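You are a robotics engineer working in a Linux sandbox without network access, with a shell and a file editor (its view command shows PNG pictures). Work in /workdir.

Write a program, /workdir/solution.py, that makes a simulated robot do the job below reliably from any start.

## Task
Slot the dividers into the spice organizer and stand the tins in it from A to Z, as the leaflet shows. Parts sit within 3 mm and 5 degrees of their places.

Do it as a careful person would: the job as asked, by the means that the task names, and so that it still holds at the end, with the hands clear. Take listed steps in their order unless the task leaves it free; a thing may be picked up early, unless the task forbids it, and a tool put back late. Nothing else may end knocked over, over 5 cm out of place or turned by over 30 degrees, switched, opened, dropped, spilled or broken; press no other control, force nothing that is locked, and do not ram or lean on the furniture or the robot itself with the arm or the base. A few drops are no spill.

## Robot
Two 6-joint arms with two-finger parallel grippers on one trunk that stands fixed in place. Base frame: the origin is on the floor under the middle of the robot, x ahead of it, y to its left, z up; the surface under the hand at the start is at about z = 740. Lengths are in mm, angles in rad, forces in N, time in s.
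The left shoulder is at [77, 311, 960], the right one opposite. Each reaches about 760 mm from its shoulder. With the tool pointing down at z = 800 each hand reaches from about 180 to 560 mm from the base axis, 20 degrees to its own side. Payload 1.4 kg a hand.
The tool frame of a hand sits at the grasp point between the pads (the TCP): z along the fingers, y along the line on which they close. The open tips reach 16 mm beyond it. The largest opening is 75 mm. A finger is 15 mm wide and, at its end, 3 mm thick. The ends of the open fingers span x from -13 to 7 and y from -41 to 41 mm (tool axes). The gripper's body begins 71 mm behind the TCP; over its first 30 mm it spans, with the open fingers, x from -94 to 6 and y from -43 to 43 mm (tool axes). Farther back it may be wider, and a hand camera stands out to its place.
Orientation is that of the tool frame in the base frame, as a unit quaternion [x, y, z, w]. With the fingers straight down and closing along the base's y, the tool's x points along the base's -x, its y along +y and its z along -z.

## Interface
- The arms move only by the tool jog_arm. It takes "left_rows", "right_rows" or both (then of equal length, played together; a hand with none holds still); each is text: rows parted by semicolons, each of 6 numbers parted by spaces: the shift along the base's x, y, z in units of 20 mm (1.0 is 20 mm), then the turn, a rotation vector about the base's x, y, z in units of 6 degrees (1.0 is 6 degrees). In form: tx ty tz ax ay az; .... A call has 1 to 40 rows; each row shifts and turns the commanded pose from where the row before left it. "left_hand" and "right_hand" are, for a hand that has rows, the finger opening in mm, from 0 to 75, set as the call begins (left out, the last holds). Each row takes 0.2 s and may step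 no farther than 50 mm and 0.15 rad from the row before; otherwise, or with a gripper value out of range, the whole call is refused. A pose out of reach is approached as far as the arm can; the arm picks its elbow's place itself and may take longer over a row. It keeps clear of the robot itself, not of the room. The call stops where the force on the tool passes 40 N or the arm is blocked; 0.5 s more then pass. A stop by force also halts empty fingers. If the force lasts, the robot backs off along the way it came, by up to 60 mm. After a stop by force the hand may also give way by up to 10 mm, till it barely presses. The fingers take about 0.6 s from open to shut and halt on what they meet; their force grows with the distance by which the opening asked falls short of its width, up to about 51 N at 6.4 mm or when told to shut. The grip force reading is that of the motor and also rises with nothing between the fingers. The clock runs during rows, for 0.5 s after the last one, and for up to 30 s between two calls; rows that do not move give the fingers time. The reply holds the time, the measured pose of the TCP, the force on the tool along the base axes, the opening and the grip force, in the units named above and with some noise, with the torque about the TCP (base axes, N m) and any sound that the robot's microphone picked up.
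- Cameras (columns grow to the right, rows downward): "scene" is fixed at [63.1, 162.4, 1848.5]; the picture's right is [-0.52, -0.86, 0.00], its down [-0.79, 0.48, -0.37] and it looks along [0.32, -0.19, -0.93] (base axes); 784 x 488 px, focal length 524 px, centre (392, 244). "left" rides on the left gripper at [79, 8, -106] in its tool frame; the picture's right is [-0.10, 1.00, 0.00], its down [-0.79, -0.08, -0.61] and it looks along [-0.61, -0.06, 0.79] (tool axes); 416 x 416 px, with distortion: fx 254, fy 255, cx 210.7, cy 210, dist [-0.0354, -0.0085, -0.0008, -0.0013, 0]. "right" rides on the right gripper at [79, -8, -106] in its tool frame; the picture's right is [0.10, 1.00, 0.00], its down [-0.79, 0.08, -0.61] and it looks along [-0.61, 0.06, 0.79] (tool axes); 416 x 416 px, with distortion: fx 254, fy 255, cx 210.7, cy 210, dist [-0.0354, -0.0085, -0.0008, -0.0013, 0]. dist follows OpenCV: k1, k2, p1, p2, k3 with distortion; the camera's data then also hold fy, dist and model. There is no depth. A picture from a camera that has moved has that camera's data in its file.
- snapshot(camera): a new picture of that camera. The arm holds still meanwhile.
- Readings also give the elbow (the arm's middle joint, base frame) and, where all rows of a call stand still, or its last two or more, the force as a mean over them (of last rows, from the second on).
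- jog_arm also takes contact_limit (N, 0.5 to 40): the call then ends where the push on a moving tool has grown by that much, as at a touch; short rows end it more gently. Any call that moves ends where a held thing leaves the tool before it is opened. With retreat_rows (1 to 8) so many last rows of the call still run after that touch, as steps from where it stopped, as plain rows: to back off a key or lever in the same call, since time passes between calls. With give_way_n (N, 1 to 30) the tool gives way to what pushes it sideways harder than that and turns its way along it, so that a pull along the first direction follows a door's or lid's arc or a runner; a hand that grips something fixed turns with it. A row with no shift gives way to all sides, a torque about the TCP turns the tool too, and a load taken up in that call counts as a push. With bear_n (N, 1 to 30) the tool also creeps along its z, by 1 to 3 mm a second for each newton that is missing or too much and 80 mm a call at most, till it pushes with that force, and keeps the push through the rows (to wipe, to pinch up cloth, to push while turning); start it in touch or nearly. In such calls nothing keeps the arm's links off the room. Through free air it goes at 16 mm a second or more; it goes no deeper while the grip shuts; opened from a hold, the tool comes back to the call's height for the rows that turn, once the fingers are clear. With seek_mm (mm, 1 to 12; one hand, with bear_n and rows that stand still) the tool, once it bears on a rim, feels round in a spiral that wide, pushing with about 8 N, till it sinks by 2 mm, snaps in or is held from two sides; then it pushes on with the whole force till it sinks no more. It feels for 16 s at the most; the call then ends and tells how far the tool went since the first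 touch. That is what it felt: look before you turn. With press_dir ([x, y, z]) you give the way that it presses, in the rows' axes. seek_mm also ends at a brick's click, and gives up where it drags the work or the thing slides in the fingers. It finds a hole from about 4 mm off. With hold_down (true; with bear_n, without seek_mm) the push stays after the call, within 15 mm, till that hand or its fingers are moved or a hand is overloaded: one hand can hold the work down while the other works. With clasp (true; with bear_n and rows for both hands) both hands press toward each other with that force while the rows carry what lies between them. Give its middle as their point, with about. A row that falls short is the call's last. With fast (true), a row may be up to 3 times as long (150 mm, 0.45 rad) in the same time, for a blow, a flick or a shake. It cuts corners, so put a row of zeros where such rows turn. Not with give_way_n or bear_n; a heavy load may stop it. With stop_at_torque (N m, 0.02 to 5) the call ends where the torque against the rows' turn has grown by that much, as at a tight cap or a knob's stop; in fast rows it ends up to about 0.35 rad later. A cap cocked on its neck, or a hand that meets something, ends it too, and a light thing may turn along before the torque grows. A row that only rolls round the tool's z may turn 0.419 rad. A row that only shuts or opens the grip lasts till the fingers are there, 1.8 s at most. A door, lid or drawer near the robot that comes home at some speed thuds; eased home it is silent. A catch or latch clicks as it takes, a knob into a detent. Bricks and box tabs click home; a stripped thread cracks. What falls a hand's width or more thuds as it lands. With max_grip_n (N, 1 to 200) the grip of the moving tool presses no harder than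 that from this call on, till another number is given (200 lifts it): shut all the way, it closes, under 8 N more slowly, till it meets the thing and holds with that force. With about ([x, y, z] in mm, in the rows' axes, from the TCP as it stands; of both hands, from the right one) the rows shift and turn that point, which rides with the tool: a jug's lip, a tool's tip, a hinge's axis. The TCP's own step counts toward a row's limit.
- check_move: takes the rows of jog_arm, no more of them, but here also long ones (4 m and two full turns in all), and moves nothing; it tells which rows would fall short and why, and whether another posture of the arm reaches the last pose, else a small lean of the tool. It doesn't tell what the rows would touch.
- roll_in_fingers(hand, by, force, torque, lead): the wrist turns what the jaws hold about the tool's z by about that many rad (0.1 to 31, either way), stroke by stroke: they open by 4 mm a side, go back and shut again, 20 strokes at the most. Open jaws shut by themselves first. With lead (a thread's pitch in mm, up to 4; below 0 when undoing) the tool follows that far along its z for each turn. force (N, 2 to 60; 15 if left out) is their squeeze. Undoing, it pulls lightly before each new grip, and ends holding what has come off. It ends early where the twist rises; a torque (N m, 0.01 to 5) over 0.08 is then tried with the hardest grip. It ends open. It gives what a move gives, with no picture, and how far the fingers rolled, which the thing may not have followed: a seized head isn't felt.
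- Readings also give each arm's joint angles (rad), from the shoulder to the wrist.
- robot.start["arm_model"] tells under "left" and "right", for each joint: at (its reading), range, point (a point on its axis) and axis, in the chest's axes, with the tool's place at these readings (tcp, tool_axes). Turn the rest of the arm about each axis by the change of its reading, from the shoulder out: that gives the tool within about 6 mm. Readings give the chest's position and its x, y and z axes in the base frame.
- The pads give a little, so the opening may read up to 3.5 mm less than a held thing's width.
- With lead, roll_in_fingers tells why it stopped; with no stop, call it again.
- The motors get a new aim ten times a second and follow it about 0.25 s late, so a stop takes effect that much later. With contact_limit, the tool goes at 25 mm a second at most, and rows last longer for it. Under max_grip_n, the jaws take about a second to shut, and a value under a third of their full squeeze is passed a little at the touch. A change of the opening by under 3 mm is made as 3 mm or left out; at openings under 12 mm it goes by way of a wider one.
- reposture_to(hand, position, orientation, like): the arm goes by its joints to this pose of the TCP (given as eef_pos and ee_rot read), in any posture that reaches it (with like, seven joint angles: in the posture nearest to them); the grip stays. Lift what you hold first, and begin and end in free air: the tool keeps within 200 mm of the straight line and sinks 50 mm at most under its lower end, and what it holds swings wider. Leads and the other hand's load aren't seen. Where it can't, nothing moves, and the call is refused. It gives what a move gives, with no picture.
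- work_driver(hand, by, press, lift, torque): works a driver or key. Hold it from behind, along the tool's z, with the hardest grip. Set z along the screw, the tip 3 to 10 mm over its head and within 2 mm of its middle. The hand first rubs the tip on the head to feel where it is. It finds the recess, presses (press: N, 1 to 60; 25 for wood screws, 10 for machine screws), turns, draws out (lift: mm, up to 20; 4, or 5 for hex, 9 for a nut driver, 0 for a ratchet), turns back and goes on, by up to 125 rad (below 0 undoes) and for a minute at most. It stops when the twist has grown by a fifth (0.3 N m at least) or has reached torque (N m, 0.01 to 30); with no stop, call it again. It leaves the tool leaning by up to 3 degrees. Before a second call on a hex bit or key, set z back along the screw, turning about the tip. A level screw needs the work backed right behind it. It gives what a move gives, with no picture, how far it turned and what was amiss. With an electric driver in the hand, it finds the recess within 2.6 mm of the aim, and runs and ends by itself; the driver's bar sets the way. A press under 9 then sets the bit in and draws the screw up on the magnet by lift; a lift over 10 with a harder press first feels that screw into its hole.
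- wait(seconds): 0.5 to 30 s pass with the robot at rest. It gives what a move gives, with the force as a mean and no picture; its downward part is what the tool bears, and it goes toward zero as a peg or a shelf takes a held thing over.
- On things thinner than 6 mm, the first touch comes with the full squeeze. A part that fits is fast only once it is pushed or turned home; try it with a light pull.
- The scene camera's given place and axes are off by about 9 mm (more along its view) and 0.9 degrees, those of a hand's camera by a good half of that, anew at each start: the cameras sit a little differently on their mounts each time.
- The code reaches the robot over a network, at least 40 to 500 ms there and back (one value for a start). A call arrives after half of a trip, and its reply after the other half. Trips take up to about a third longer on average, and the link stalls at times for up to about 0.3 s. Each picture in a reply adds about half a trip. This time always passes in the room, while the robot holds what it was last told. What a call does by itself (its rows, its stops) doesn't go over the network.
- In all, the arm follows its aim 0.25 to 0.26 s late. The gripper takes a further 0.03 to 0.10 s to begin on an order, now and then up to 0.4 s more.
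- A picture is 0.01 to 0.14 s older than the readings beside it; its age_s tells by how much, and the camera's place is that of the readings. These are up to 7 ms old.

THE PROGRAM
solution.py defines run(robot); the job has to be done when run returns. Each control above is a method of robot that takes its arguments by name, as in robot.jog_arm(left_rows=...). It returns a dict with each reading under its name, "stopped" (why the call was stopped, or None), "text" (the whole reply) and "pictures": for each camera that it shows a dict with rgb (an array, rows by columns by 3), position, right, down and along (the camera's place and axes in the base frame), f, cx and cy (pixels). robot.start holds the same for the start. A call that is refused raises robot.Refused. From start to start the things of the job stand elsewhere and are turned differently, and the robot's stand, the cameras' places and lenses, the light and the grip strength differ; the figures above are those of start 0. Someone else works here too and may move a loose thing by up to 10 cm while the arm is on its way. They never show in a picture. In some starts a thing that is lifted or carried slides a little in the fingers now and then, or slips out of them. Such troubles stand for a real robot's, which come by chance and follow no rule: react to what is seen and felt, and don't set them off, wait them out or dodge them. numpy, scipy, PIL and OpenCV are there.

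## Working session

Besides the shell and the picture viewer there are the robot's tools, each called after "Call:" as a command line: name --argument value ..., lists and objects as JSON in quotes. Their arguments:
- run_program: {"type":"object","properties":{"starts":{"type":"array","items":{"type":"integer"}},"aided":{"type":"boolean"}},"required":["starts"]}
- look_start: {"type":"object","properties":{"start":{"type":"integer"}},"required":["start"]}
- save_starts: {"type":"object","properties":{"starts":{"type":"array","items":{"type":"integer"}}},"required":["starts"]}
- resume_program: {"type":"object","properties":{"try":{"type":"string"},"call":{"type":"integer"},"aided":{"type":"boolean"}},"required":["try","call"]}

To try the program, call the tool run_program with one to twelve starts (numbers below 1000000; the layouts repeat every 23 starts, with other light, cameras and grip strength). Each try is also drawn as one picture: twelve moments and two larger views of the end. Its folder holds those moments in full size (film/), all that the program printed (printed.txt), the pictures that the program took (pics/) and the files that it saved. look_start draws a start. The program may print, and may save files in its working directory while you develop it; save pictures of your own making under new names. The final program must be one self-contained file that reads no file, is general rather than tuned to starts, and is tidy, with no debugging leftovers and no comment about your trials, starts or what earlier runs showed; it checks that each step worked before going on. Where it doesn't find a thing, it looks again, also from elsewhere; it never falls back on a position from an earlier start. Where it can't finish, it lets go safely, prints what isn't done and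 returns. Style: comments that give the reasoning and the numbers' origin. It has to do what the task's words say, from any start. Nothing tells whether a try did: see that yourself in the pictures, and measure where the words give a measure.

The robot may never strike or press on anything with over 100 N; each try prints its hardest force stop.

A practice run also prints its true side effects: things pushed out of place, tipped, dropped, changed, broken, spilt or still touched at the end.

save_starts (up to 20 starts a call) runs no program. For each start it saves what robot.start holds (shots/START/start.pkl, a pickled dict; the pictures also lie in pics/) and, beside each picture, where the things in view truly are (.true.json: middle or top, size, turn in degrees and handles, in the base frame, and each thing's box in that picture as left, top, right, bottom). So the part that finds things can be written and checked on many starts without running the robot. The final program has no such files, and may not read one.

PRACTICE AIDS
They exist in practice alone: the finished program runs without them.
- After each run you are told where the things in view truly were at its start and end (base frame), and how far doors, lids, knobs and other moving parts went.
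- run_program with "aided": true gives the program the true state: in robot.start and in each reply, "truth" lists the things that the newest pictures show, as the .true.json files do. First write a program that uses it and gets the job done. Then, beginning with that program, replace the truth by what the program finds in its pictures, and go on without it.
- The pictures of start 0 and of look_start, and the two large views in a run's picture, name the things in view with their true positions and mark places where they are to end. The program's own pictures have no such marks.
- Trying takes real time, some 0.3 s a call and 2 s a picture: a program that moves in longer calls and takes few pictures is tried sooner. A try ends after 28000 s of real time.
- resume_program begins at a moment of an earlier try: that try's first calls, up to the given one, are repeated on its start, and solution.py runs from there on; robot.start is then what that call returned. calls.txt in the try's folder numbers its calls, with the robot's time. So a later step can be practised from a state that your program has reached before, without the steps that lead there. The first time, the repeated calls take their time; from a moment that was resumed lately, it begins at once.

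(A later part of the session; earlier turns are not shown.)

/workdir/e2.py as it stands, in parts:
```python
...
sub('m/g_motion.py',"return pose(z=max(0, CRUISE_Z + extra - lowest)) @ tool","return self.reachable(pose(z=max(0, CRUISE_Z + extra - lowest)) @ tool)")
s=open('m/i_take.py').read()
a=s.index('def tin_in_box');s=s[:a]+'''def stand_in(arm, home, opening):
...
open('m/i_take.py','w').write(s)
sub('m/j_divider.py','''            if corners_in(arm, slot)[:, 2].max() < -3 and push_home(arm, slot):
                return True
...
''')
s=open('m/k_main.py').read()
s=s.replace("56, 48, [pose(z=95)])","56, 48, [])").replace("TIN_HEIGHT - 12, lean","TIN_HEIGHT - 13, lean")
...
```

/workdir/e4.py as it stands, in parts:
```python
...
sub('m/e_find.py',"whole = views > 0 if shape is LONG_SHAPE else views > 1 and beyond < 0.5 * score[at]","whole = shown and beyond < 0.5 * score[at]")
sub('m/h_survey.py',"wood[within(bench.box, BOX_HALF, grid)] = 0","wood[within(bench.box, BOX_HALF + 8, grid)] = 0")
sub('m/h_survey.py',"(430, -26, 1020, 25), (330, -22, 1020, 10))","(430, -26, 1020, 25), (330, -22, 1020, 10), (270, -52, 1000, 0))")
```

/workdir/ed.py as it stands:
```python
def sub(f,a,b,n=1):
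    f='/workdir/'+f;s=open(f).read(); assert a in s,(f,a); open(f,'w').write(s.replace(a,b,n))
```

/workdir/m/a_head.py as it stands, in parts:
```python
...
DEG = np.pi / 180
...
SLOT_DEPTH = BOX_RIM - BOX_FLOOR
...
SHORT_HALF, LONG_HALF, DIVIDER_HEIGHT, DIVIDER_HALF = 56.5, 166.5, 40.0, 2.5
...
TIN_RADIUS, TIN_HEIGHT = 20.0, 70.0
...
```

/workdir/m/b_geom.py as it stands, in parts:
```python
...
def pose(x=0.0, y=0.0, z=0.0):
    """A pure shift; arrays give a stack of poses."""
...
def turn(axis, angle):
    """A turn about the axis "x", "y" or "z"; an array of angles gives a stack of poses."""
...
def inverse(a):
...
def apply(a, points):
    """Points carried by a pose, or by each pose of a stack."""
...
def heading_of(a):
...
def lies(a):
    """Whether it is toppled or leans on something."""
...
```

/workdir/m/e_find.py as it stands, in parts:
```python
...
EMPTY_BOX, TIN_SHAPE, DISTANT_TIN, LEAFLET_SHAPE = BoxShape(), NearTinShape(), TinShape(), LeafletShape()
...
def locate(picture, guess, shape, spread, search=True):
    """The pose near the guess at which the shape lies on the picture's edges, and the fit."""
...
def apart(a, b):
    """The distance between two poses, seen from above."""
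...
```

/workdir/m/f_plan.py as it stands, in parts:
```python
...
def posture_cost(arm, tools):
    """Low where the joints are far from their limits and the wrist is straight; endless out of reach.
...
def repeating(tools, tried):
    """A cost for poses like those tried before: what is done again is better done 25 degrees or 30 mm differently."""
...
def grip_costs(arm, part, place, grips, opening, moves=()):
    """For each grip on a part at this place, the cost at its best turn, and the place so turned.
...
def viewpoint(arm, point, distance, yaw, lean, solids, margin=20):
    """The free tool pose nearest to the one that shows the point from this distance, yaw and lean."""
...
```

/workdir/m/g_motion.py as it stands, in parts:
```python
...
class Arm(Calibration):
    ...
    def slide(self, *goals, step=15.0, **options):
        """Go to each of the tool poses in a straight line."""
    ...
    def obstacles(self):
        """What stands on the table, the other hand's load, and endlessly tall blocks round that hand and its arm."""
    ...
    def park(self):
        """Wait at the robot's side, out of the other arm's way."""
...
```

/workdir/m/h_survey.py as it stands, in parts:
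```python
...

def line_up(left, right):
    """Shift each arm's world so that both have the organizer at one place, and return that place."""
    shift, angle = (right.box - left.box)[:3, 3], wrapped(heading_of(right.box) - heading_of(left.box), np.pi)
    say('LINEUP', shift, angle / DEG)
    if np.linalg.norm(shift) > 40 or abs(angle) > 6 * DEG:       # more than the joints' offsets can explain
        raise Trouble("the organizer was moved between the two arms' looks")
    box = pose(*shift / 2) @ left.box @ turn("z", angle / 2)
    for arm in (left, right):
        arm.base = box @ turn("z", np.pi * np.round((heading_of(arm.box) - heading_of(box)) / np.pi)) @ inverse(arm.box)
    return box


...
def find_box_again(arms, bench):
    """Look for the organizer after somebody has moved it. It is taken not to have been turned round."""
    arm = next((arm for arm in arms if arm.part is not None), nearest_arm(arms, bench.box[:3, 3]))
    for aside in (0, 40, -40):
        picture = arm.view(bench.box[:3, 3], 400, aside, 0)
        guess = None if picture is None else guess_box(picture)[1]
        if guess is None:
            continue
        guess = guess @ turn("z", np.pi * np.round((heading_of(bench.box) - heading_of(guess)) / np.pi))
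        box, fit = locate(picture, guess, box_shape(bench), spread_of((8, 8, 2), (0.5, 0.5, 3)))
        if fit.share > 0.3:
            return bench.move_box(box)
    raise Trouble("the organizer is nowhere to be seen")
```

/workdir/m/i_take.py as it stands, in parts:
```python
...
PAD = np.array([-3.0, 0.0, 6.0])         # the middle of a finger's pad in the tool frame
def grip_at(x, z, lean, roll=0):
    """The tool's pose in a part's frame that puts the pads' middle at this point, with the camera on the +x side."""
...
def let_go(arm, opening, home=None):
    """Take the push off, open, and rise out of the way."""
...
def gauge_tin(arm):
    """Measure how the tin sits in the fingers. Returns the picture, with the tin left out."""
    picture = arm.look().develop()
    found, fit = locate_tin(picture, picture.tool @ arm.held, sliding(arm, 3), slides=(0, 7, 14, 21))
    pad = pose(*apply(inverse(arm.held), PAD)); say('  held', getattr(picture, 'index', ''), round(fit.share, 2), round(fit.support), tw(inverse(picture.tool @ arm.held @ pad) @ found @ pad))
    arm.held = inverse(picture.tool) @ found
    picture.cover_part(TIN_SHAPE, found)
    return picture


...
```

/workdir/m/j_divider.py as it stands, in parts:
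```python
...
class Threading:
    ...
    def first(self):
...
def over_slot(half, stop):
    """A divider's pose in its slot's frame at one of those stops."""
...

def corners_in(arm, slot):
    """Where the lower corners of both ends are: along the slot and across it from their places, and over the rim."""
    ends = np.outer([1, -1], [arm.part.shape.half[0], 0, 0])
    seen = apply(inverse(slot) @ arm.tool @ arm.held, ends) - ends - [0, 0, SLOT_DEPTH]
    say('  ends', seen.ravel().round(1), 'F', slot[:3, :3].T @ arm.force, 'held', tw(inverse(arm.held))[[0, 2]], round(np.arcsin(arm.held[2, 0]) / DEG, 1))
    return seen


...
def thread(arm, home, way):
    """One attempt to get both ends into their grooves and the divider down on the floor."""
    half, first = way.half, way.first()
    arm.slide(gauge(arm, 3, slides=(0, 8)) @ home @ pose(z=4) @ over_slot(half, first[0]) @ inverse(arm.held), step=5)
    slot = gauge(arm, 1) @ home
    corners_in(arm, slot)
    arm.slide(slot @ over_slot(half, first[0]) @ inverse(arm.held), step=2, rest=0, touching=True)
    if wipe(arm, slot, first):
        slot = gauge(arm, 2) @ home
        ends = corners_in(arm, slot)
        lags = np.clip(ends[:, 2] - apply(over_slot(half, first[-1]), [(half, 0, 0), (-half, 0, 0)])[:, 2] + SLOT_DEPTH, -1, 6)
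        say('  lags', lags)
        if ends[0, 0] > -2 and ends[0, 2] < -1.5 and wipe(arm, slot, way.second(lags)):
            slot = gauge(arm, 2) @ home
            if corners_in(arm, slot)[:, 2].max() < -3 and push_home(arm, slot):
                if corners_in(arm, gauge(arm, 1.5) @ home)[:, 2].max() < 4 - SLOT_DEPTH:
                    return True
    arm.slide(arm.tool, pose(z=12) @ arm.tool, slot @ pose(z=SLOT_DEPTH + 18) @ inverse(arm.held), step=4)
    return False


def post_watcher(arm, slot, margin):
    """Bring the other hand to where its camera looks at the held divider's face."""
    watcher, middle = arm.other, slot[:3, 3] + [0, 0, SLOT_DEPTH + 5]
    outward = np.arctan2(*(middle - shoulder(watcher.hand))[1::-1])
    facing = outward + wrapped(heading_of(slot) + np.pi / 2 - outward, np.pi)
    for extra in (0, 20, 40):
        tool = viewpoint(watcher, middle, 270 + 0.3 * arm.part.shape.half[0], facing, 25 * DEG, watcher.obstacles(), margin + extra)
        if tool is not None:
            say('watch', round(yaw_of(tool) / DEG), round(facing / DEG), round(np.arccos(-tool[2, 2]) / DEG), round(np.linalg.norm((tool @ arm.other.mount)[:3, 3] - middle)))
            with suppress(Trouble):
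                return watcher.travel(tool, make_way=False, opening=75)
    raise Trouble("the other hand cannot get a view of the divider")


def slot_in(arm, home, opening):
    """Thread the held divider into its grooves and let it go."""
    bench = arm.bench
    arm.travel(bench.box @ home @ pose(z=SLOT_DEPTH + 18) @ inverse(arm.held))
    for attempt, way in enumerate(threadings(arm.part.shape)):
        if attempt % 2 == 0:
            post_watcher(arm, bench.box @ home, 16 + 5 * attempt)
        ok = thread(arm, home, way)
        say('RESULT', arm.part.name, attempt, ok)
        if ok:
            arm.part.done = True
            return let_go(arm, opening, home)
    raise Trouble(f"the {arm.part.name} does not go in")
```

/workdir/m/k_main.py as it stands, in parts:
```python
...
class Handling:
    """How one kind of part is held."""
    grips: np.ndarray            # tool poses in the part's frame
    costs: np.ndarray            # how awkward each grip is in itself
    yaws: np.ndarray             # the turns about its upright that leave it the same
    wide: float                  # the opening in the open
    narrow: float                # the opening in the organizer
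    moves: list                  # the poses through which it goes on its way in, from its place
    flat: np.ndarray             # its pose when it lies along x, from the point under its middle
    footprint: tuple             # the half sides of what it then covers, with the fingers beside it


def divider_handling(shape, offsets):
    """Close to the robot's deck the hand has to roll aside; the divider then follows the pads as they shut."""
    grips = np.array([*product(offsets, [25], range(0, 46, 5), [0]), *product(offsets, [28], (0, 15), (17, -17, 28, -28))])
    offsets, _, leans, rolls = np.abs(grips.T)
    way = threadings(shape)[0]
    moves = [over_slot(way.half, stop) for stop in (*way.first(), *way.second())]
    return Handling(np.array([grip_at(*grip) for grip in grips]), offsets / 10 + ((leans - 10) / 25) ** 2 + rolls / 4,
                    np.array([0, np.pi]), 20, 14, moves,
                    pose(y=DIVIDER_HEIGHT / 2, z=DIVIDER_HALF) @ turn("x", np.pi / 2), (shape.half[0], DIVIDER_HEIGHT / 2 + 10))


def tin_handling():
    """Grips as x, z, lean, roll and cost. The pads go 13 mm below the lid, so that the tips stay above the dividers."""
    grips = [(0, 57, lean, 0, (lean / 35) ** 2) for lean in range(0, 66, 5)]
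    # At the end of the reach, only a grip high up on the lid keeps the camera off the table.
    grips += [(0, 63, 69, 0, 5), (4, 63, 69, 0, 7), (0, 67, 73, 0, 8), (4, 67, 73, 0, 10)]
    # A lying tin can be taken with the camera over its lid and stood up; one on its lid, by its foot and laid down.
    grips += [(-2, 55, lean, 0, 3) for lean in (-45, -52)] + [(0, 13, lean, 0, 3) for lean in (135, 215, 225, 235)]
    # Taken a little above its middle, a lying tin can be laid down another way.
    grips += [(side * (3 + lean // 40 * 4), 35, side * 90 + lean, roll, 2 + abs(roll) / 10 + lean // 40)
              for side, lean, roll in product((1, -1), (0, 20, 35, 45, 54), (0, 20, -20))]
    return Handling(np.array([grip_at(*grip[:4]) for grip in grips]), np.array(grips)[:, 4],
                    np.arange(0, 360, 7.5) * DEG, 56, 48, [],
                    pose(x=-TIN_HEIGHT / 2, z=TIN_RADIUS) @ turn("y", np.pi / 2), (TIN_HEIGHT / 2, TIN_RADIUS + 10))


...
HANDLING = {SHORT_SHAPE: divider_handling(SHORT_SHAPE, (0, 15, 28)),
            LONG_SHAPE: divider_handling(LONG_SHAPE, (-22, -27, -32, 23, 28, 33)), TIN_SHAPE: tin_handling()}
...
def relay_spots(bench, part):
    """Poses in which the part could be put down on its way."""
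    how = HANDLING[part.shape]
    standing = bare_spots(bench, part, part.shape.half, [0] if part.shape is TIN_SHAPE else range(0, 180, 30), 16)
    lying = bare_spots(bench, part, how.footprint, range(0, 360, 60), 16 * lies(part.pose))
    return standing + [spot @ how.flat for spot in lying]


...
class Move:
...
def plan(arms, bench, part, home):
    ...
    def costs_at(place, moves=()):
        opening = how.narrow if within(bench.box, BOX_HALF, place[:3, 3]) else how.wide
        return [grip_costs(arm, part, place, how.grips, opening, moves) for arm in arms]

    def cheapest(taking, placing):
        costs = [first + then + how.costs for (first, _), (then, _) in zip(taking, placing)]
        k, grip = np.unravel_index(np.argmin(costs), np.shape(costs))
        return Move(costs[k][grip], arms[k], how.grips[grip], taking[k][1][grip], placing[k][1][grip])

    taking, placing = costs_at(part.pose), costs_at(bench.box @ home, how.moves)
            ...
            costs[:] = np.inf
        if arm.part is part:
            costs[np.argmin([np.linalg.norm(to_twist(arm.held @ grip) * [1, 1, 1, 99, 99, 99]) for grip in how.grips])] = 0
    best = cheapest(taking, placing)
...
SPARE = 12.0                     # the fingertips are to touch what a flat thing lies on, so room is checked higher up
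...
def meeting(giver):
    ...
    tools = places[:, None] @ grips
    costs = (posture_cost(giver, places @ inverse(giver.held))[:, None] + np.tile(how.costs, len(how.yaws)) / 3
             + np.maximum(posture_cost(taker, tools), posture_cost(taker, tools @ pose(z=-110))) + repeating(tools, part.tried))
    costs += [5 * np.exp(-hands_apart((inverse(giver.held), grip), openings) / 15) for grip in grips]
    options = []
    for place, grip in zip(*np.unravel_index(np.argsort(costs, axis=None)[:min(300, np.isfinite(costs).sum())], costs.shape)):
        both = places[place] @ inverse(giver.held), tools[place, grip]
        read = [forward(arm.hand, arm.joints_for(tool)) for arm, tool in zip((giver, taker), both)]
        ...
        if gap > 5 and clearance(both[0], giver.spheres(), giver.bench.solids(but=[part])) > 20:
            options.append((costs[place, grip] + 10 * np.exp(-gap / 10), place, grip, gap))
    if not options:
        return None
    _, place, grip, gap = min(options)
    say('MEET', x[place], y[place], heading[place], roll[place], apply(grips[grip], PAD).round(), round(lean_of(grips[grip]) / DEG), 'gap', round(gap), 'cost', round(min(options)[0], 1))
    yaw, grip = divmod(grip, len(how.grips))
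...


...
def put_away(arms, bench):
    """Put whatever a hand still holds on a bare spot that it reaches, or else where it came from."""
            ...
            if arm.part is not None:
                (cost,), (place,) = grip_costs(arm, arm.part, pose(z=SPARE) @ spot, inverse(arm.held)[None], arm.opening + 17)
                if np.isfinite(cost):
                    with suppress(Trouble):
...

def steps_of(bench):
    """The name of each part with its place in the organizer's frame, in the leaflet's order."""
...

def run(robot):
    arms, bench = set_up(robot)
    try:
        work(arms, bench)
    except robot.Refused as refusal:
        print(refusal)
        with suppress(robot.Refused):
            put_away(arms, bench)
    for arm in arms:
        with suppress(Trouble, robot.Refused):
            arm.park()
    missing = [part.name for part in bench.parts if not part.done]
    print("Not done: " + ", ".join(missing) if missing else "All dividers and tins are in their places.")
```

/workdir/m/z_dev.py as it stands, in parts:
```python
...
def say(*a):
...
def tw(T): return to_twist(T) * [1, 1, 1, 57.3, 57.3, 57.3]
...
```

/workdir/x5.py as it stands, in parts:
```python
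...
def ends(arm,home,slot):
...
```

```bash
cd /workdir && cp -r m m_old4 && cat > /tmp/e1.py <<'EOF'
import sys; sys.path.insert(0,'/workdir')
from ed import sub
K='m/k_main.py'
sub(K,'''    costs: np.ndarray            # how awkward each grip is in itself
''','''    costs: np.ndarray            # how awkward each grip is in itself
    usual: int                   # so many of them suit a standing part; the rest are for one that has fallen
''')
sub(K,'''    return Handling(np.array([grip_at(*grip) for grip in grips]), offsets / 10 + ((leans - 10) / 25) ** 2 + rolls / 4,
                    np.array([0, np.pi]), 20, 14, moves,
                    pose(y=DIVIDER_HEIGHT / 2, z=DIVIDER_HALF) @ turn("x", np.pi / 2), (shape.half[0], DIVIDER_HEIGHT / 2 + 10))
''','''    flat = pose(y=DIVIDER_HEIGHT / 2, z=DIVIDER_HALF) @ turn("x", np.pi / 2)
    return Handling(np.array([grip_at(*grip) for grip in grips]), offsets / 10 + ((leans - 10) / 25) ** 2 + rolls / 4,
                    len(grips), np.array([0, np.pi]), 20, 14, moves, flat, (shape.half[0], DIVIDER_HEIGHT / 2 + 10))
''')
sub(K,'''(4, 67, 73, 0, 10)]
''','''(4, 67, 73, 0, 10)]
    usual = len(grips)
''')
sub(K,'''    return Handling(np.array([grip_at(*grip[:4]) for grip in grips]), np.array(grips)[:, 4],
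                    np.arange(0, 360, 7.5) * DEG, 56, 48, [],
                    pose(x=-TIN_HEIGHT / 2, z=TIN_RADIUS) @ turn("y", np.pi / 2), (TIN_HEIGHT / 2, TIN_RADIUS + 10))
''','''    flat = pose(x=-TIN_HEIGHT / 2, z=TIN_RADIUS) @ turn("y", np.pi / 2)
    return Handling(np.array([grip_at(*grip[:4]) for grip in grips]), np.array(grips)[:, 4],
                    usual, np.arange(0, 360, 7.5) * DEG, 56, 48, [], flat, (TIN_HEIGHT / 2, TIN_RADIUS + 10))
''')
sub(K,'''    how = HANDLING[part.shape]

    def costs_at(place, moves=()):''','''    how = HANDLING[part.shape]
    grips = how.grips if lies(part.pose) else how.grips[:how.usual]

    def costs_at(place, moves=()):''')
sub(K,"grip_costs(arm, part, place, how.grips, opening, moves) for arm in arms]","grip_costs(arm, part, place, grips, opening, moves) for arm in arms]")
sub(K,"costs = [first + then + how.costs for","costs = [first + then + how.costs[:len(grips)] for")
sub(K,"return Move(costs[k][grip], arms[k], how.grips[grip],","return Move(costs[k][grip], arms[k], grips[grip],")
sub(K,"* [1, 1, 1, 99, 99, 99]) for grip in how.grips])] = 0","* [1, 1, 1, 99, 99, 99]) for grip in grips])] = 0")
sub(K,'''    costs = (posture_cost(giver, places @ inverse(giver.held))[:, None] + np.tile(how.costs, len(how.yaws)) / 3
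             + np.maximum(posture_cost(taker, tools), posture_cost(taker, tools @ pose(z=-110))) + repeating(tools, part.tried))
''','''    costs = np.maximum(posture_cost(taker, tools), posture_cost(taker, tools @ pose(z=-110))) + repeating(tools, part.tried)
    costs += posture_cost(giver, places @ inverse(giver.held))[:, None] + np.tile(how.costs, len(how.yaws)) / 3
''')
sub(K,'''    options = []
    for place, grip in zip(*np.unravel_index(np.argsort(costs, axis=None)[:min(300, np.isfinite(costs).sum())], costs.shape)):
''','''    options, cheapest = [], np.argsort(costs, axis=None)[:min(300, np.isfinite(costs).sum())]
    for place, grip in zip(*np.unravel_index(cheapest, costs.shape)):
''')
sub(K,"place, grip, gap))","place, grip))")
sub(K,"_, place, grip, gap = min(options)","_, place, grip = min(options)")
sub(K,"'gap', round(gap), ","")
sub(K,'''                (cost,), (place,) = grip_costs(arm, arm.part, pose(z=SPARE) @ spot, inverse(arm.held)[None], arm.opening + 17)
''','''                grips = inverse(arm.held)[None]
                (cost,), (place,) = grip_costs(arm, arm.part, pose(z=SPARE) @ spot, grips, arm.opening + 17)
''')
sub(K,'''    except robot.Refused as refusal:
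        print(refusal)
        with suppress(robot.Refused):
            put_away(arms, bench)
    for arm in arms:
        with suppress(Trouble, robot.Refused):
            arm.park()
    missing = [part.name for part in bench.parts if not part.done]
    print("Not done: " + ", ".join(missing) if missing else "All dividers and tins are in their places.")
''','''    except Exception as error:       # a refused call, or anything else unforeseen: nothing is to stay in the hands
        print("Stopping:", repr(error))
        say('EXCEPTION', __import__('traceback').format_exc())
        with suppress(robot.Refused):
            put_away(arms, bench)
    for arm in arms:
        with suppress(Trouble, robot.Refused):
            arm.park()
    report(bench)
''')
sub(K,'''def run(robot):
''','''def report(bench):
    missing = [part.name for part in bench.parts if not part.done]
    if missing:
        return print("Not done: " + ", ".join(missing))
    homes = dict(steps_of(bench))
    offset, name = max((apart(part.home, homes[part.name]), part.name) for part in bench.parts if part.shape is TIN_SHAPE)
    print(f"All dividers and tins are in. The {name} is farthest from its place, by {offset:.1f} mm.")


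def run(robot):
''')
J='m/j_divider.py'
sub(J,"    corners_in(arm, slot)\n    arm.slide(slot @ over_slot","    say('  hover', corners_in(arm, slot)[0, 2].round(1))\n    arm.slide(slot @ over_slot")
sub(J,'''        ok = thread(arm, home, way)
        say('RESULT', arm.part.name, attempt, ok)
        if ok:
            arm.part.done = True
            return let_go(arm, opening, home)
''','''        if thread(arm, home, way):
            say('RESULT', arm.part.name, attempt, True)
            arm.part.done = True
            return let_go(arm, opening, home)
        say('RESULT', arm.part.name, attempt, False)
''')
sub(J,'''        lags = np.clip(ends[:, 2] - apply(over_slot(half, first[-1]), [(half, 0, 0), (-half, 0, 0)])[:, 2] + SLOT_DEPTH, -1, 6)
''','''        aimed = apply(over_slot(half, first[-1]), [(half, 0, 0), (-half, 0, 0)])[:, 2] - SLOT_DEPTH
        lags = np.clip(ends[:, 2] - aimed, -1, 6)
''')
sub(J,'''    for extra in (0, 20, 40):
        tool = viewpoint(watcher, middle, 270 + 0.3 * arm.part.shape.half[0], facing, 25 * DEG, watcher.obstacles(), margin + extra)
''','''    distance = 270 + 0.3 * arm.part.shape.half[0]
    for extra in (0, 20, 40):
        tool = viewpoint(watcher, middle, distance, facing, 25 * DEG, watcher.obstacles(), margin + extra)
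''')
I='m/i_take.py'
sub(I,"    pad = pose(*apply(inverse(arm.held), PAD)); say('  held', getattr(picture, 'index', ''), round(fit.share, 2), round(fit.support), tw(inverse(picture.tool @ arm.held @ pad) @ found @ pad))",
 "    say('  held', getattr(picture, 'index', ''), round(fit.share, 2), round(fit.support), (lambda pad: tw(inverse(picture.tool @ arm.held @ pad) @ found @ pad))(pose(*apply(inverse(arm.held), PAD))))")
sub('m/h_survey.py','''    shift, angle = (right.box''','''    shift, angle = (right.box''')
sub('m/h_survey.py','''        arm.base = box @ turn("z", np.pi * np.round((heading_of(arm.box) - heading_of(box)) / np.pi)) @ inverse(arm.box)
''','''        arm.base = turned_like(box, arm.box) @ inverse(arm.box)
''')
sub('m/h_survey.py','''        guess = guess @ turn("z", np.pi * np.round((heading_of(bench.box) - heading_of(guess)) / np.pi))
        box, fit = locate(picture, guess, box_shape''','''        box, fit = locate(picture, turned_like(guess, bench.box), box_shape''')
sub('m/h_survey.py','''def line_up(left, right):''','''def turned_like(box, other):
    """The organizer's pose, or the same turned round, whichever is nearer to the other in heading."""
    return box @ turn("z", np.pi * np.round((heading_of(other) - heading_of(box)) / np.pi))


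def line_up(left, right):''')
EOF
python3 /tmp/e1.py; cat ed.py; cat m/e_find.py m/e_tins.py
```

```text
def sub(f,a,b,n=1):
    f='/workdir/'+f;s=open(f).read(); assert a in s,(f,a); open(f,'w').write(s.replace(a,b,n))


# ---------------------------------------------------------------- finding things

EMPTY_BOX, TIN_SHAPE, DISTANT_TIN, LEAFLET_SHAPE = BoxShape(), NearTinShape(), TinShape(), LeafletShape()
SHORT_SHAPE, LONG_SHAPE = DividerShape(long=False), DividerShape(long=True)
MAP_X, MAP_Y = (165.0, 900.0), (-850.0, 560.0)      # the part of the table that is searched


def on_table(points):
    x, y = points[..., 0], points[..., 1]
    return (x > MAP_X[0]) & (x < MAP_X[1]) & (y > MAP_Y[0]) & (y < MAP_Y[1])


def table_grid(step, z):
    x, y = np.meshgrid(np.arange(*MAP_X, step), np.arange(*MAP_Y, step), indexing="ij")
    return np.stack([x, y, np.full(x.shape, z)], -1)


def locate(picture, guess, shape, spread, search=True):
    """The pose near the guess at which the shape lies on the picture's edges, and the fit."""
    fit = fit_edges(picture, inverse(picture.camera) @ guess, shape, spread, search)
    if not isinstance(getattr(shape, 'shape', shape), TinShape): say('   fit', type(shape).__name__, getattr(picture, 'index', ''), round(fit.share, 2), round(fit.support), tw(inverse(guess) @ picture.camera @ fit.pose))
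    return picture.camera @ fit.pose, fit


def best_of(picture, guesses, shape, spread):
    """The same from several guesses."""
    return max((locate(picture, guess, shape, spread) for guess in guesses), key=lambda outcome: outcome[1].support)


def locate_tin(picture, guess, spread, shape=TIN_SHAPE, slides=(0,)):
    """The same for a near tin. Its rings are easily taken for each other, so the search starts several times."""
    toward = np.arctan2(*apply(inverse(guess), picture.camera[:3, 3])[1::-1])
    guesses = [guess @ pose(*ring(nearer, -slide, toward)) for nearer, slide in product((0, -4, 4), slides)]
    return best_of(picture, guesses, shape, spread)


def refined(pictures, guess, shape, spread):
    """The upright pose near the guess on which the three pictures that show it best agree, and how well it fits."""
    def shown(picture):
        eye = apply(inverse(guess), picture.camera[:3, 3])
        return picture.shows(picture.pixels_of(apply(guess, shape.edges(eye)[:, 0]))).sum() / np.linalg.norm(eye)

    found = [locate(picture, guess, shape, spread) for picture in sorted(pictures, key=shown)[-3:]]
    twist = np.median([to_twist(inverse(guess) @ place) for place, _ in found], 0)
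    return levelled(guess @ from_twist(twist)), np.median([fit.share for _, fit in found])


def apart(a, b):
    """The distance between two poses, seen from above."""
    return np.linalg.norm(a[..., :2, 3] - b[..., :2, 3], axis=-1)


def within(place, half, points):
    """Which points lie over the rectangle with these half sides round the pose."""
    return (np.abs(apply(inverse(place), points)[..., :2]) < half).all(-1)


def colours_at(picture, points):
    pixels = picture.pixels_of(np.reshape(points, (1, -1, 3)))
    return picture.sample(pixels)[picture.shows(pixels)]


def likeness(rgb, ratios, widths):
    """1 for the colour with these ratios, falling to 0 for others."""
    return np.exp(-0.5 * (((colour_ratios(rgb) - ratios) / widths) ** 2).sum(-1))


BOX_WOOD = (0.24, 0.62)      # its colour ratios


def guess_box(picture):
    """The place where the organizer's outline best fits yellow wood in this picture, and its score."""
    step = 6.0
    grid = table_grid(step, TABLE_Z + 0.7 * BOX_RIM)
    pixels = picture.pixels_of(grid)
    wood = np.minimum(2 * likeness(picture.sample(pixels), BOX_WOOD, (0.11, 0.2)), 1)
    votes = ((wood - 0.4) * picture.shows(pixels)).astype(np.float32)
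    around = np.stack(np.meshgrid(*[np.arange(-40, 41) * step] * 2, indexing="ij"), -1)
    best = (0.0, None)
    for heading in np.arange(0, 180, 4) * DEG:
        outside = (np.abs(around @ turn("z", heading)[:2, :2]) - BOX_HALF).max(-1)
        outline = (outside < 4) - 0.7 * ((outside > 10) & (outside < 34))
        score = cv2.filter2D(votes, -1, outline.astype(np.float32), borderType=cv2.BORDER_CONSTANT)
        at = np.unravel_index(score.argmax(), score.shape)
        if score[at] > best[0]:
            best = (score[at], pose(*grid[at][:2], TABLE_Z) @ turn("z", heading))
    return best


def carved(pictures, maps, grid):
    """High where the maps of all pictures that show a point of the grid are high there."""
    total, count = np.zeros(grid.shape[:2], np.float32), np.zeros(grid.shape[:2], np.float32)
    for picture, image in zip(pictures, maps):
        pixels = picture.pixels_of(grid)
        weight = picture.shows(pixels) * (300 / np.linalg.norm(grid - picture.camera[:3, 3], axis=-1)) ** 4
        total += weight * np.log(picture.sample(pixels, image) + 0.1)
        count += weight
    return (np.exp(total / (count + 1e-6)) - 0.1).clip(0) * (count > 0.05)


BAR_STEP = 2.5


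def bar_scores(image, half_length, half_width, flank):
    """For each point of a map the best match with a bar that has empty flanks, and that bar's heading."""
    step = BAR_STEP
    size = int((half_length + 2 * flank) / step) + 1
    around = np.stack(np.meshgrid(*[np.arange(-size, size + 1) * step] * 2, indexing="ij"), -1)
    best, headings = np.zeros(image.shape, np.float32), np.zeros(image.shape)
    for heading in np.arange(0, np.pi, min(5 / half_length, 0.06)):
        along, across = np.moveaxis(np.abs(around @ turn("z", heading)[:2, :2]), -1, 0)
        core = np.clip(half_width + step / 2 - across, 0, step) * (along < half_length)
        ends = (across < half_width + step / 2) & (along > half_length + 2) & (along < half_length + 2 * flank)
        sides = (np.abs(across - half_width - flank) < flank / 2) & (along < half_length)
        left = around @ turn("z", heading)[:2, 1] > 0
        bars = [core / core.sum() - 2 * sides * half / sides.sum() - 0.3 * ends / ends.sum() for half in (left, ~left)]
        score = np.minimum(*[cv2.filter2D(image, -1, np.float32(bar), borderType=cv2.BORDER_CONSTANT) for bar in bars])
        headings[score > best] = heading
        best = np.maximum(best, score)
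    return best, headings


def red_wood_map(pictures):
    """A grid on the table, and a map of it that is high only where there is red wood at every height of a divider."""
    maps = [DividerShape.likeness(picture.rgb).astype(np.float32) for picture in pictures]
    layers = [carved(pictures, maps, table_grid(BAR_STEP, TABLE_Z + TRAY_FLOOR + z)) for z in (14, 26, 38)]
    return table_grid(BAR_STEP, TABLE_Z + TRAY_FLOOR), np.sqrt(np.prod(layers, 0))


def find_dividers(pictures, grid, wood, shape, most):
    """Poses of standing dividers of this shape, each with a vote from 0 to 1."""
    score, headings = bar_scores(wood, shape.half[0], DIVIDER_HALF, 10.0)
    found = []
    for _ in range(most + 6):
        at = np.unravel_index(score.argmax(), score.shape)
        if len(found) == most or score[at] < 0.15:
            break
        guess = pose(*grid[at]) @ turn("z", headings[at])
        place, share = refined(pictures, guess, shape, spread_of((4, 2, 1), (0.1, 0.1, 1.5)))
        # A short one may be a piece of the long one, unless both its ends are in view with no wood beyond them.
        ends = [place @ pose(side * (shape.half[0] + 20), 0, DIVIDER_HEIGHT) for side in (1, -1)]
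        shown = all(any(picture.shows(picture.pixels_of(end[:3, 3])) for picture in pictures) for end in ends)
        beyond = max(wood[within(end, (10, 3), grid)].mean() if on_table(end[:3, 3]) else 0 for end in ends)
        whole = shown and beyond < 0.5 * score[at]
        say('  bar', round(score[at], 2), round(share, 2), whole, round(beyond, 2), place[:3, 3], round(heading_of(place) / DEG))
        if whole and share > 0.3 and score[at] * share > 0.12:
            found.append((place, score[at]))
        score[within(guess, shape.half + [15, 14], grid)] = 0
    return found


def edge_maps(picture, directions=8):
    """For each direction across an edge, a map of how clearly there is such an edge, from 0 to 1."""
    smooth = cv2.GaussianBlur(picture.rgb, (0, 0), 0.8)
    scale = 8 * (cv2.blur(smooth.mean(2), (7, 7)) + 15)[..., None]
    across, down = (cv2.Sobel(smooth, -1, *order) / scale for order in ((1, 0), (0, 1)))
    slopes = np.array([np.linalg.norm(np.cos(a) * across + np.sin(a) * down, axis=2)
                       for a in np.arange(directions) * np.pi / directions], np.float32)
    clear = np.clip((slopes - np.roll(slopes, directions // 2, 0) - 0.008) / 0.05, 0, 1)
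    return np.array([cv2.GaussianBlur(layer, (0, 0), 0.8) for layer in clear])


def edge_support(picture, maps, points, tangents):
    """How well each row of points, on outlines that run along the tangents, lies on the picture's edges."""
    pixels = picture.pixels_of(points)
    along = picture.pixels_of(points + tangents) - pixels
    layer = np.rint(np.arctan2(along[..., 0], -along[..., 1]) * len(maps) / np.pi).astype(int) % len(maps)
    shown = picture.shows(pixels)
    column, row = np.moveaxis(np.rint(pixels).astype(int), -1, 0) * shown
    return (maps[layer, row, column] * shown).sum(1) / (shown.sum(1) + 5)


def scan_level(picture, z, step):
    """The points at this height that a grid of pixels shows, and which of them are worth a search."""
    height, width = picture.covered.shape
    grid = np.stack(np.meshgrid(np.arange(0.0, width, step), np.arange(0.0, height, step)), -1)
    points = picture.on_level(grid, z)
    return points, picture.shows(grid) & on_table(points) & (np.linalg.norm(points - picture.camera[:3, 3], axis=-1) < 600)


def peaks_of(scores, most):
    peaks = np.argwhere((scores == maximum_filter(scores, 7)) & (scores > 0.15))
    return [tuple(at) for at in peaks[np.argsort(-scores[tuple(peaks.T)])[:most]]]


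def standing_candidates(picture):
    """The places on the table at which the outline of a standing tin lies best on the picture's edges."""
    points, wanted = scan_level(picture, TABLE_Z + TRAY_FLOOR / 2 + TIN_HEIGHT, 2)
    lids, scores = points[wanted][:, None], np.zeros(wanted.shape, np.float32)
    toward = np.arctan2(*np.moveaxis(picture.camera[:2, 3] - lids[..., :2], -1, 0)[::-1])
    # The lid's rim, both sides, and the near half of the foot, with angles counted from the way to the eye.
    angles = toward + np.r_[np.arange(0, 360, 24), [-87] * 3, [87] * 3, -60, -20, 20, 60] * DEG
    depths = np.r_[np.zeros(15), 15, 35, 55, 15, 35, 55, np.full(4, TIN_HEIGHT)]
    upright = (depths > 0) & (depths < TIN_HEIGHT)
    scores[wanted] = edge_support(picture, edge_maps(picture), lids + ring(TinShape.RADIUS, -depths, angles),
                                  ring(1.0 - upright, upright, angles + np.pi / 2))
    return [pose(*points[at] - [0, 0, TIN_HEIGHT]) for at in peaks_of(scores, 22)]


# The tins from A to Z, as the leaflet lists them. For each: its two colour ratios, then the logarithms
# of how much lighter the print is than the lid, and the lid's lightest part than the tin's side.
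SPICES = {"anise": (-0.35, -0.44, 0.6, 1.0), "basil": (-0.42, 0.48, 0.76, 1.2), "chili": (0.88, 0.06, 0.73, 1.1),
          "dill": (-0.7, -0.02, 0.63, 0.9), "fennel": (0.01, -0.01, -0.75, 0.4), "ginger": (0.15, 1.05, -0.85, 0.4),
          "mace": (0.4, -0.18, -0.9, 0.4), "nutmeg": (0.32, 0.23, 1.0, 1.3), "oregano": (-0.02, -0.05, 0.47, 0.85),
          "pepper": (-0.01, -0.03, 1.3, 1.55), "sumac": (0.33, -0.6, 0.68, 1.1), "turmeric": (0.55, 0.65, -0.55, 0.45)}
LID = np.array([(x, y, TIN_HEIGHT) for x, y in product(np.arange(-16, 17, 1.6), repeat=2) if np.hypot(x, y) < 16])


def spice_of(tin):
    return list(SPICES).index(tin.name.split()[0])


def hue_misfit(ratios):
    """For each spice, how ill these colour ratios fit it. Glare and blur weaken a colour but keep its hue."""
    known = np.array(list(SPICES.values()))[:, :2]
    strong = np.linalg.norm(known, axis=1)
    fade = np.clip(ratios @ known.T / strong ** 2, 0.65, 1.2)
    return (np.linalg.norm(ratios[..., None, :] - fade[..., None] * known, axis=-1) / (0.06 + 0.1 * strong)) ** 2


def read_tin(picture, place):
    """For each spice, how well a tin that stands at this place matches it, from 0 to 1."""
    known = np.array(list(SPICES.values()))
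    lid = colours_at(picture, apply(place, LID))
    count = len(lid)
    if count < 0.6 * len(LID):
        return np.zeros(len(SPICES))
    # Most of a lid is plain. Sorted by brightness, the plain part lies at one end and the print at the other.
    lid = lid[np.argsort(lid.mean(1))]
    lightest = lid[-count // 16:].mean() + 6
    if lid[count // 20].mean() + lid[-count // 20].mean() < 2 * lid[count // 2].mean():
        lid = lid[::-1]
    plain = lid[count // 10:count * 4 // 10].mean(0)
    contrast = np.log((lid[-count // 16:].mean() + 6) / (plain.mean() + 6))
    misfit = hue_misfit(colour_ratios(plain)) + (np.log(np.maximum(contrast / known[:, 2], 0.1)) / 0.4) ** 2
    # Above its label the side is plain too; light from the room makes it a little warmer than the lid.
    eye = apply(inverse(place), picture.camera[:3, 3]) - [0, 0, TIN_HEIGHT]
    band = ring(TIN_RADIUS, np.array([48, 57, 60, 63, 66])[:, None], np.arctan2(eye[1], eye[0]) + np.linspace(-1, 1, 11))
    side = colours_at(picture, apply(place, band))
    if len(side) > 15 and np.hypot(*eye[:2]) > TIN_RADIUS + 0.25 * eye[2]:
        side = np.median(side, 0)
        misfit += hue_misfit(colour_ratios(side) - [0.03, 0.06])
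        misfit += ((np.log(lightest / (side.mean() + 6)) - known[:, 3]) / 0.22) ** 2
    else:
        misfit *= 1.5
    return (1 + misfit / 10) ** -3


def read_foot(picture, place):
    """The same for the foot of a tin, which has no print."""
    foot = colours_at(picture, apply(place, LID * [1, 1, 0]))
    dark, light = np.percentile(foot.mean(1) + 6, (5, 95))
    return (1 + (hue_misfit(colour_ratios(foot.mean(0))) + (np.log(light / dark) / 0.1) ** 2) / 10) ** -3


@dataclass
class Sighting:
    pose: np.ndarray
    weight: float                # grows with how large the tin is in the pictures
    votes: np.ndarray            # for each spice


def clearness(fit):
    """From 0 to 1, how surely a fit has found a tin."""
    return np.clip((fit.share - 0.18) / 0.25, 0, 1) * min(1, fit.support / 25)


def sight_tins(picture, leaflet):
    """All that looks like a standing tin in one picture, except the tins that are printed on the leaflet."""
    found, to_sheet = [], inverse(leaflet @ LeafletShape.LEAN)
    sheet = (0, -LeafletShape.HALF, 0), (1, LeafletShape.HALF, LeafletShape.HEIGHT)
    for guess in standing_candidates(picture):
        if hidden_by([sheet], apply(to_sheet, picture.camera[:3, 3]), apply(to_sheet @ guess, [(0, 0, 10)]))[0]:
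            continue
        seen = inverse(picture.camera) @ guess
        if np.linalg.norm(seen[:3, 3]) < 280:
            # From near by its size tells how far away it is, should the arm be higher or lower than it thinks.
            ray = apply(guess, (0, 0, TIN_HEIGHT)) - picture.camera[:3, 3]
            spread = np.c_[spread_of((2.5, 2.5, 1), 0.2), np.r_[3 * ray / min(ray[2], -20), 0, 0, 0]]
            fit = fit_edges(picture, seen, TIN_SHAPE, spread, search=True, reaches=(3, 2, 2))
        else:
            fit = fit_edges(picture, seen, DISTANT_TIN, spread_of((3, 3, 1.5), 0.2), reaches=(4, 2, 2))
        place = pose(*(picture.camera @ fit.pose)[:3, 3])
        found.append(Sighting(place, (400 / np.linalg.norm(fit.pose[:3, 3])) ** 3, clearness(fit) * read_tin(picture, place)))
    return found


def merged(pictures, sightings):
    """Join the sightings (a list for each picture) of one place; a picture that shows it without a tin counts against."""
    left = sorted(((s, k) for k, found in enumerate(sightings) for s in found), key=lambda e: -e[0].votes.max())
    joined = []
    while left and left[0][0].votes.max() > 0.03:
        first = left[0][0].pose[:3, 3]
        group = {k: s for s, k in left[::-1] if np.linalg.norm(s.pose[:3, 3] - first) < 18}.values()
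        left = [(s, k) for s, k in left if np.linalg.norm(s.pose[:3, 3] - first) > 1.6 * TIN_RADIUS]
        middle = np.average([s.pose[:3, 3] for s in group], 0, [s.weight * s.votes.max() + 1e-9 for s in group])
        lid = (middle + ring(TIN_RADIUS, TIN_HEIGHT, TinShape.ROUND))
        chances = sum((400 / np.linalg.norm(middle - p.camera[:3, 3])) ** 3 for p in pictures if p.shows(p.pixels_of(lid)).all())
        weight = sum(s.weight for s in group)
        joined.append(Sighting(pose(*middle), weight, sum(s.weight * s.votes for s in group) / (max(chances, weight) + 0.3)))
    return joined
```

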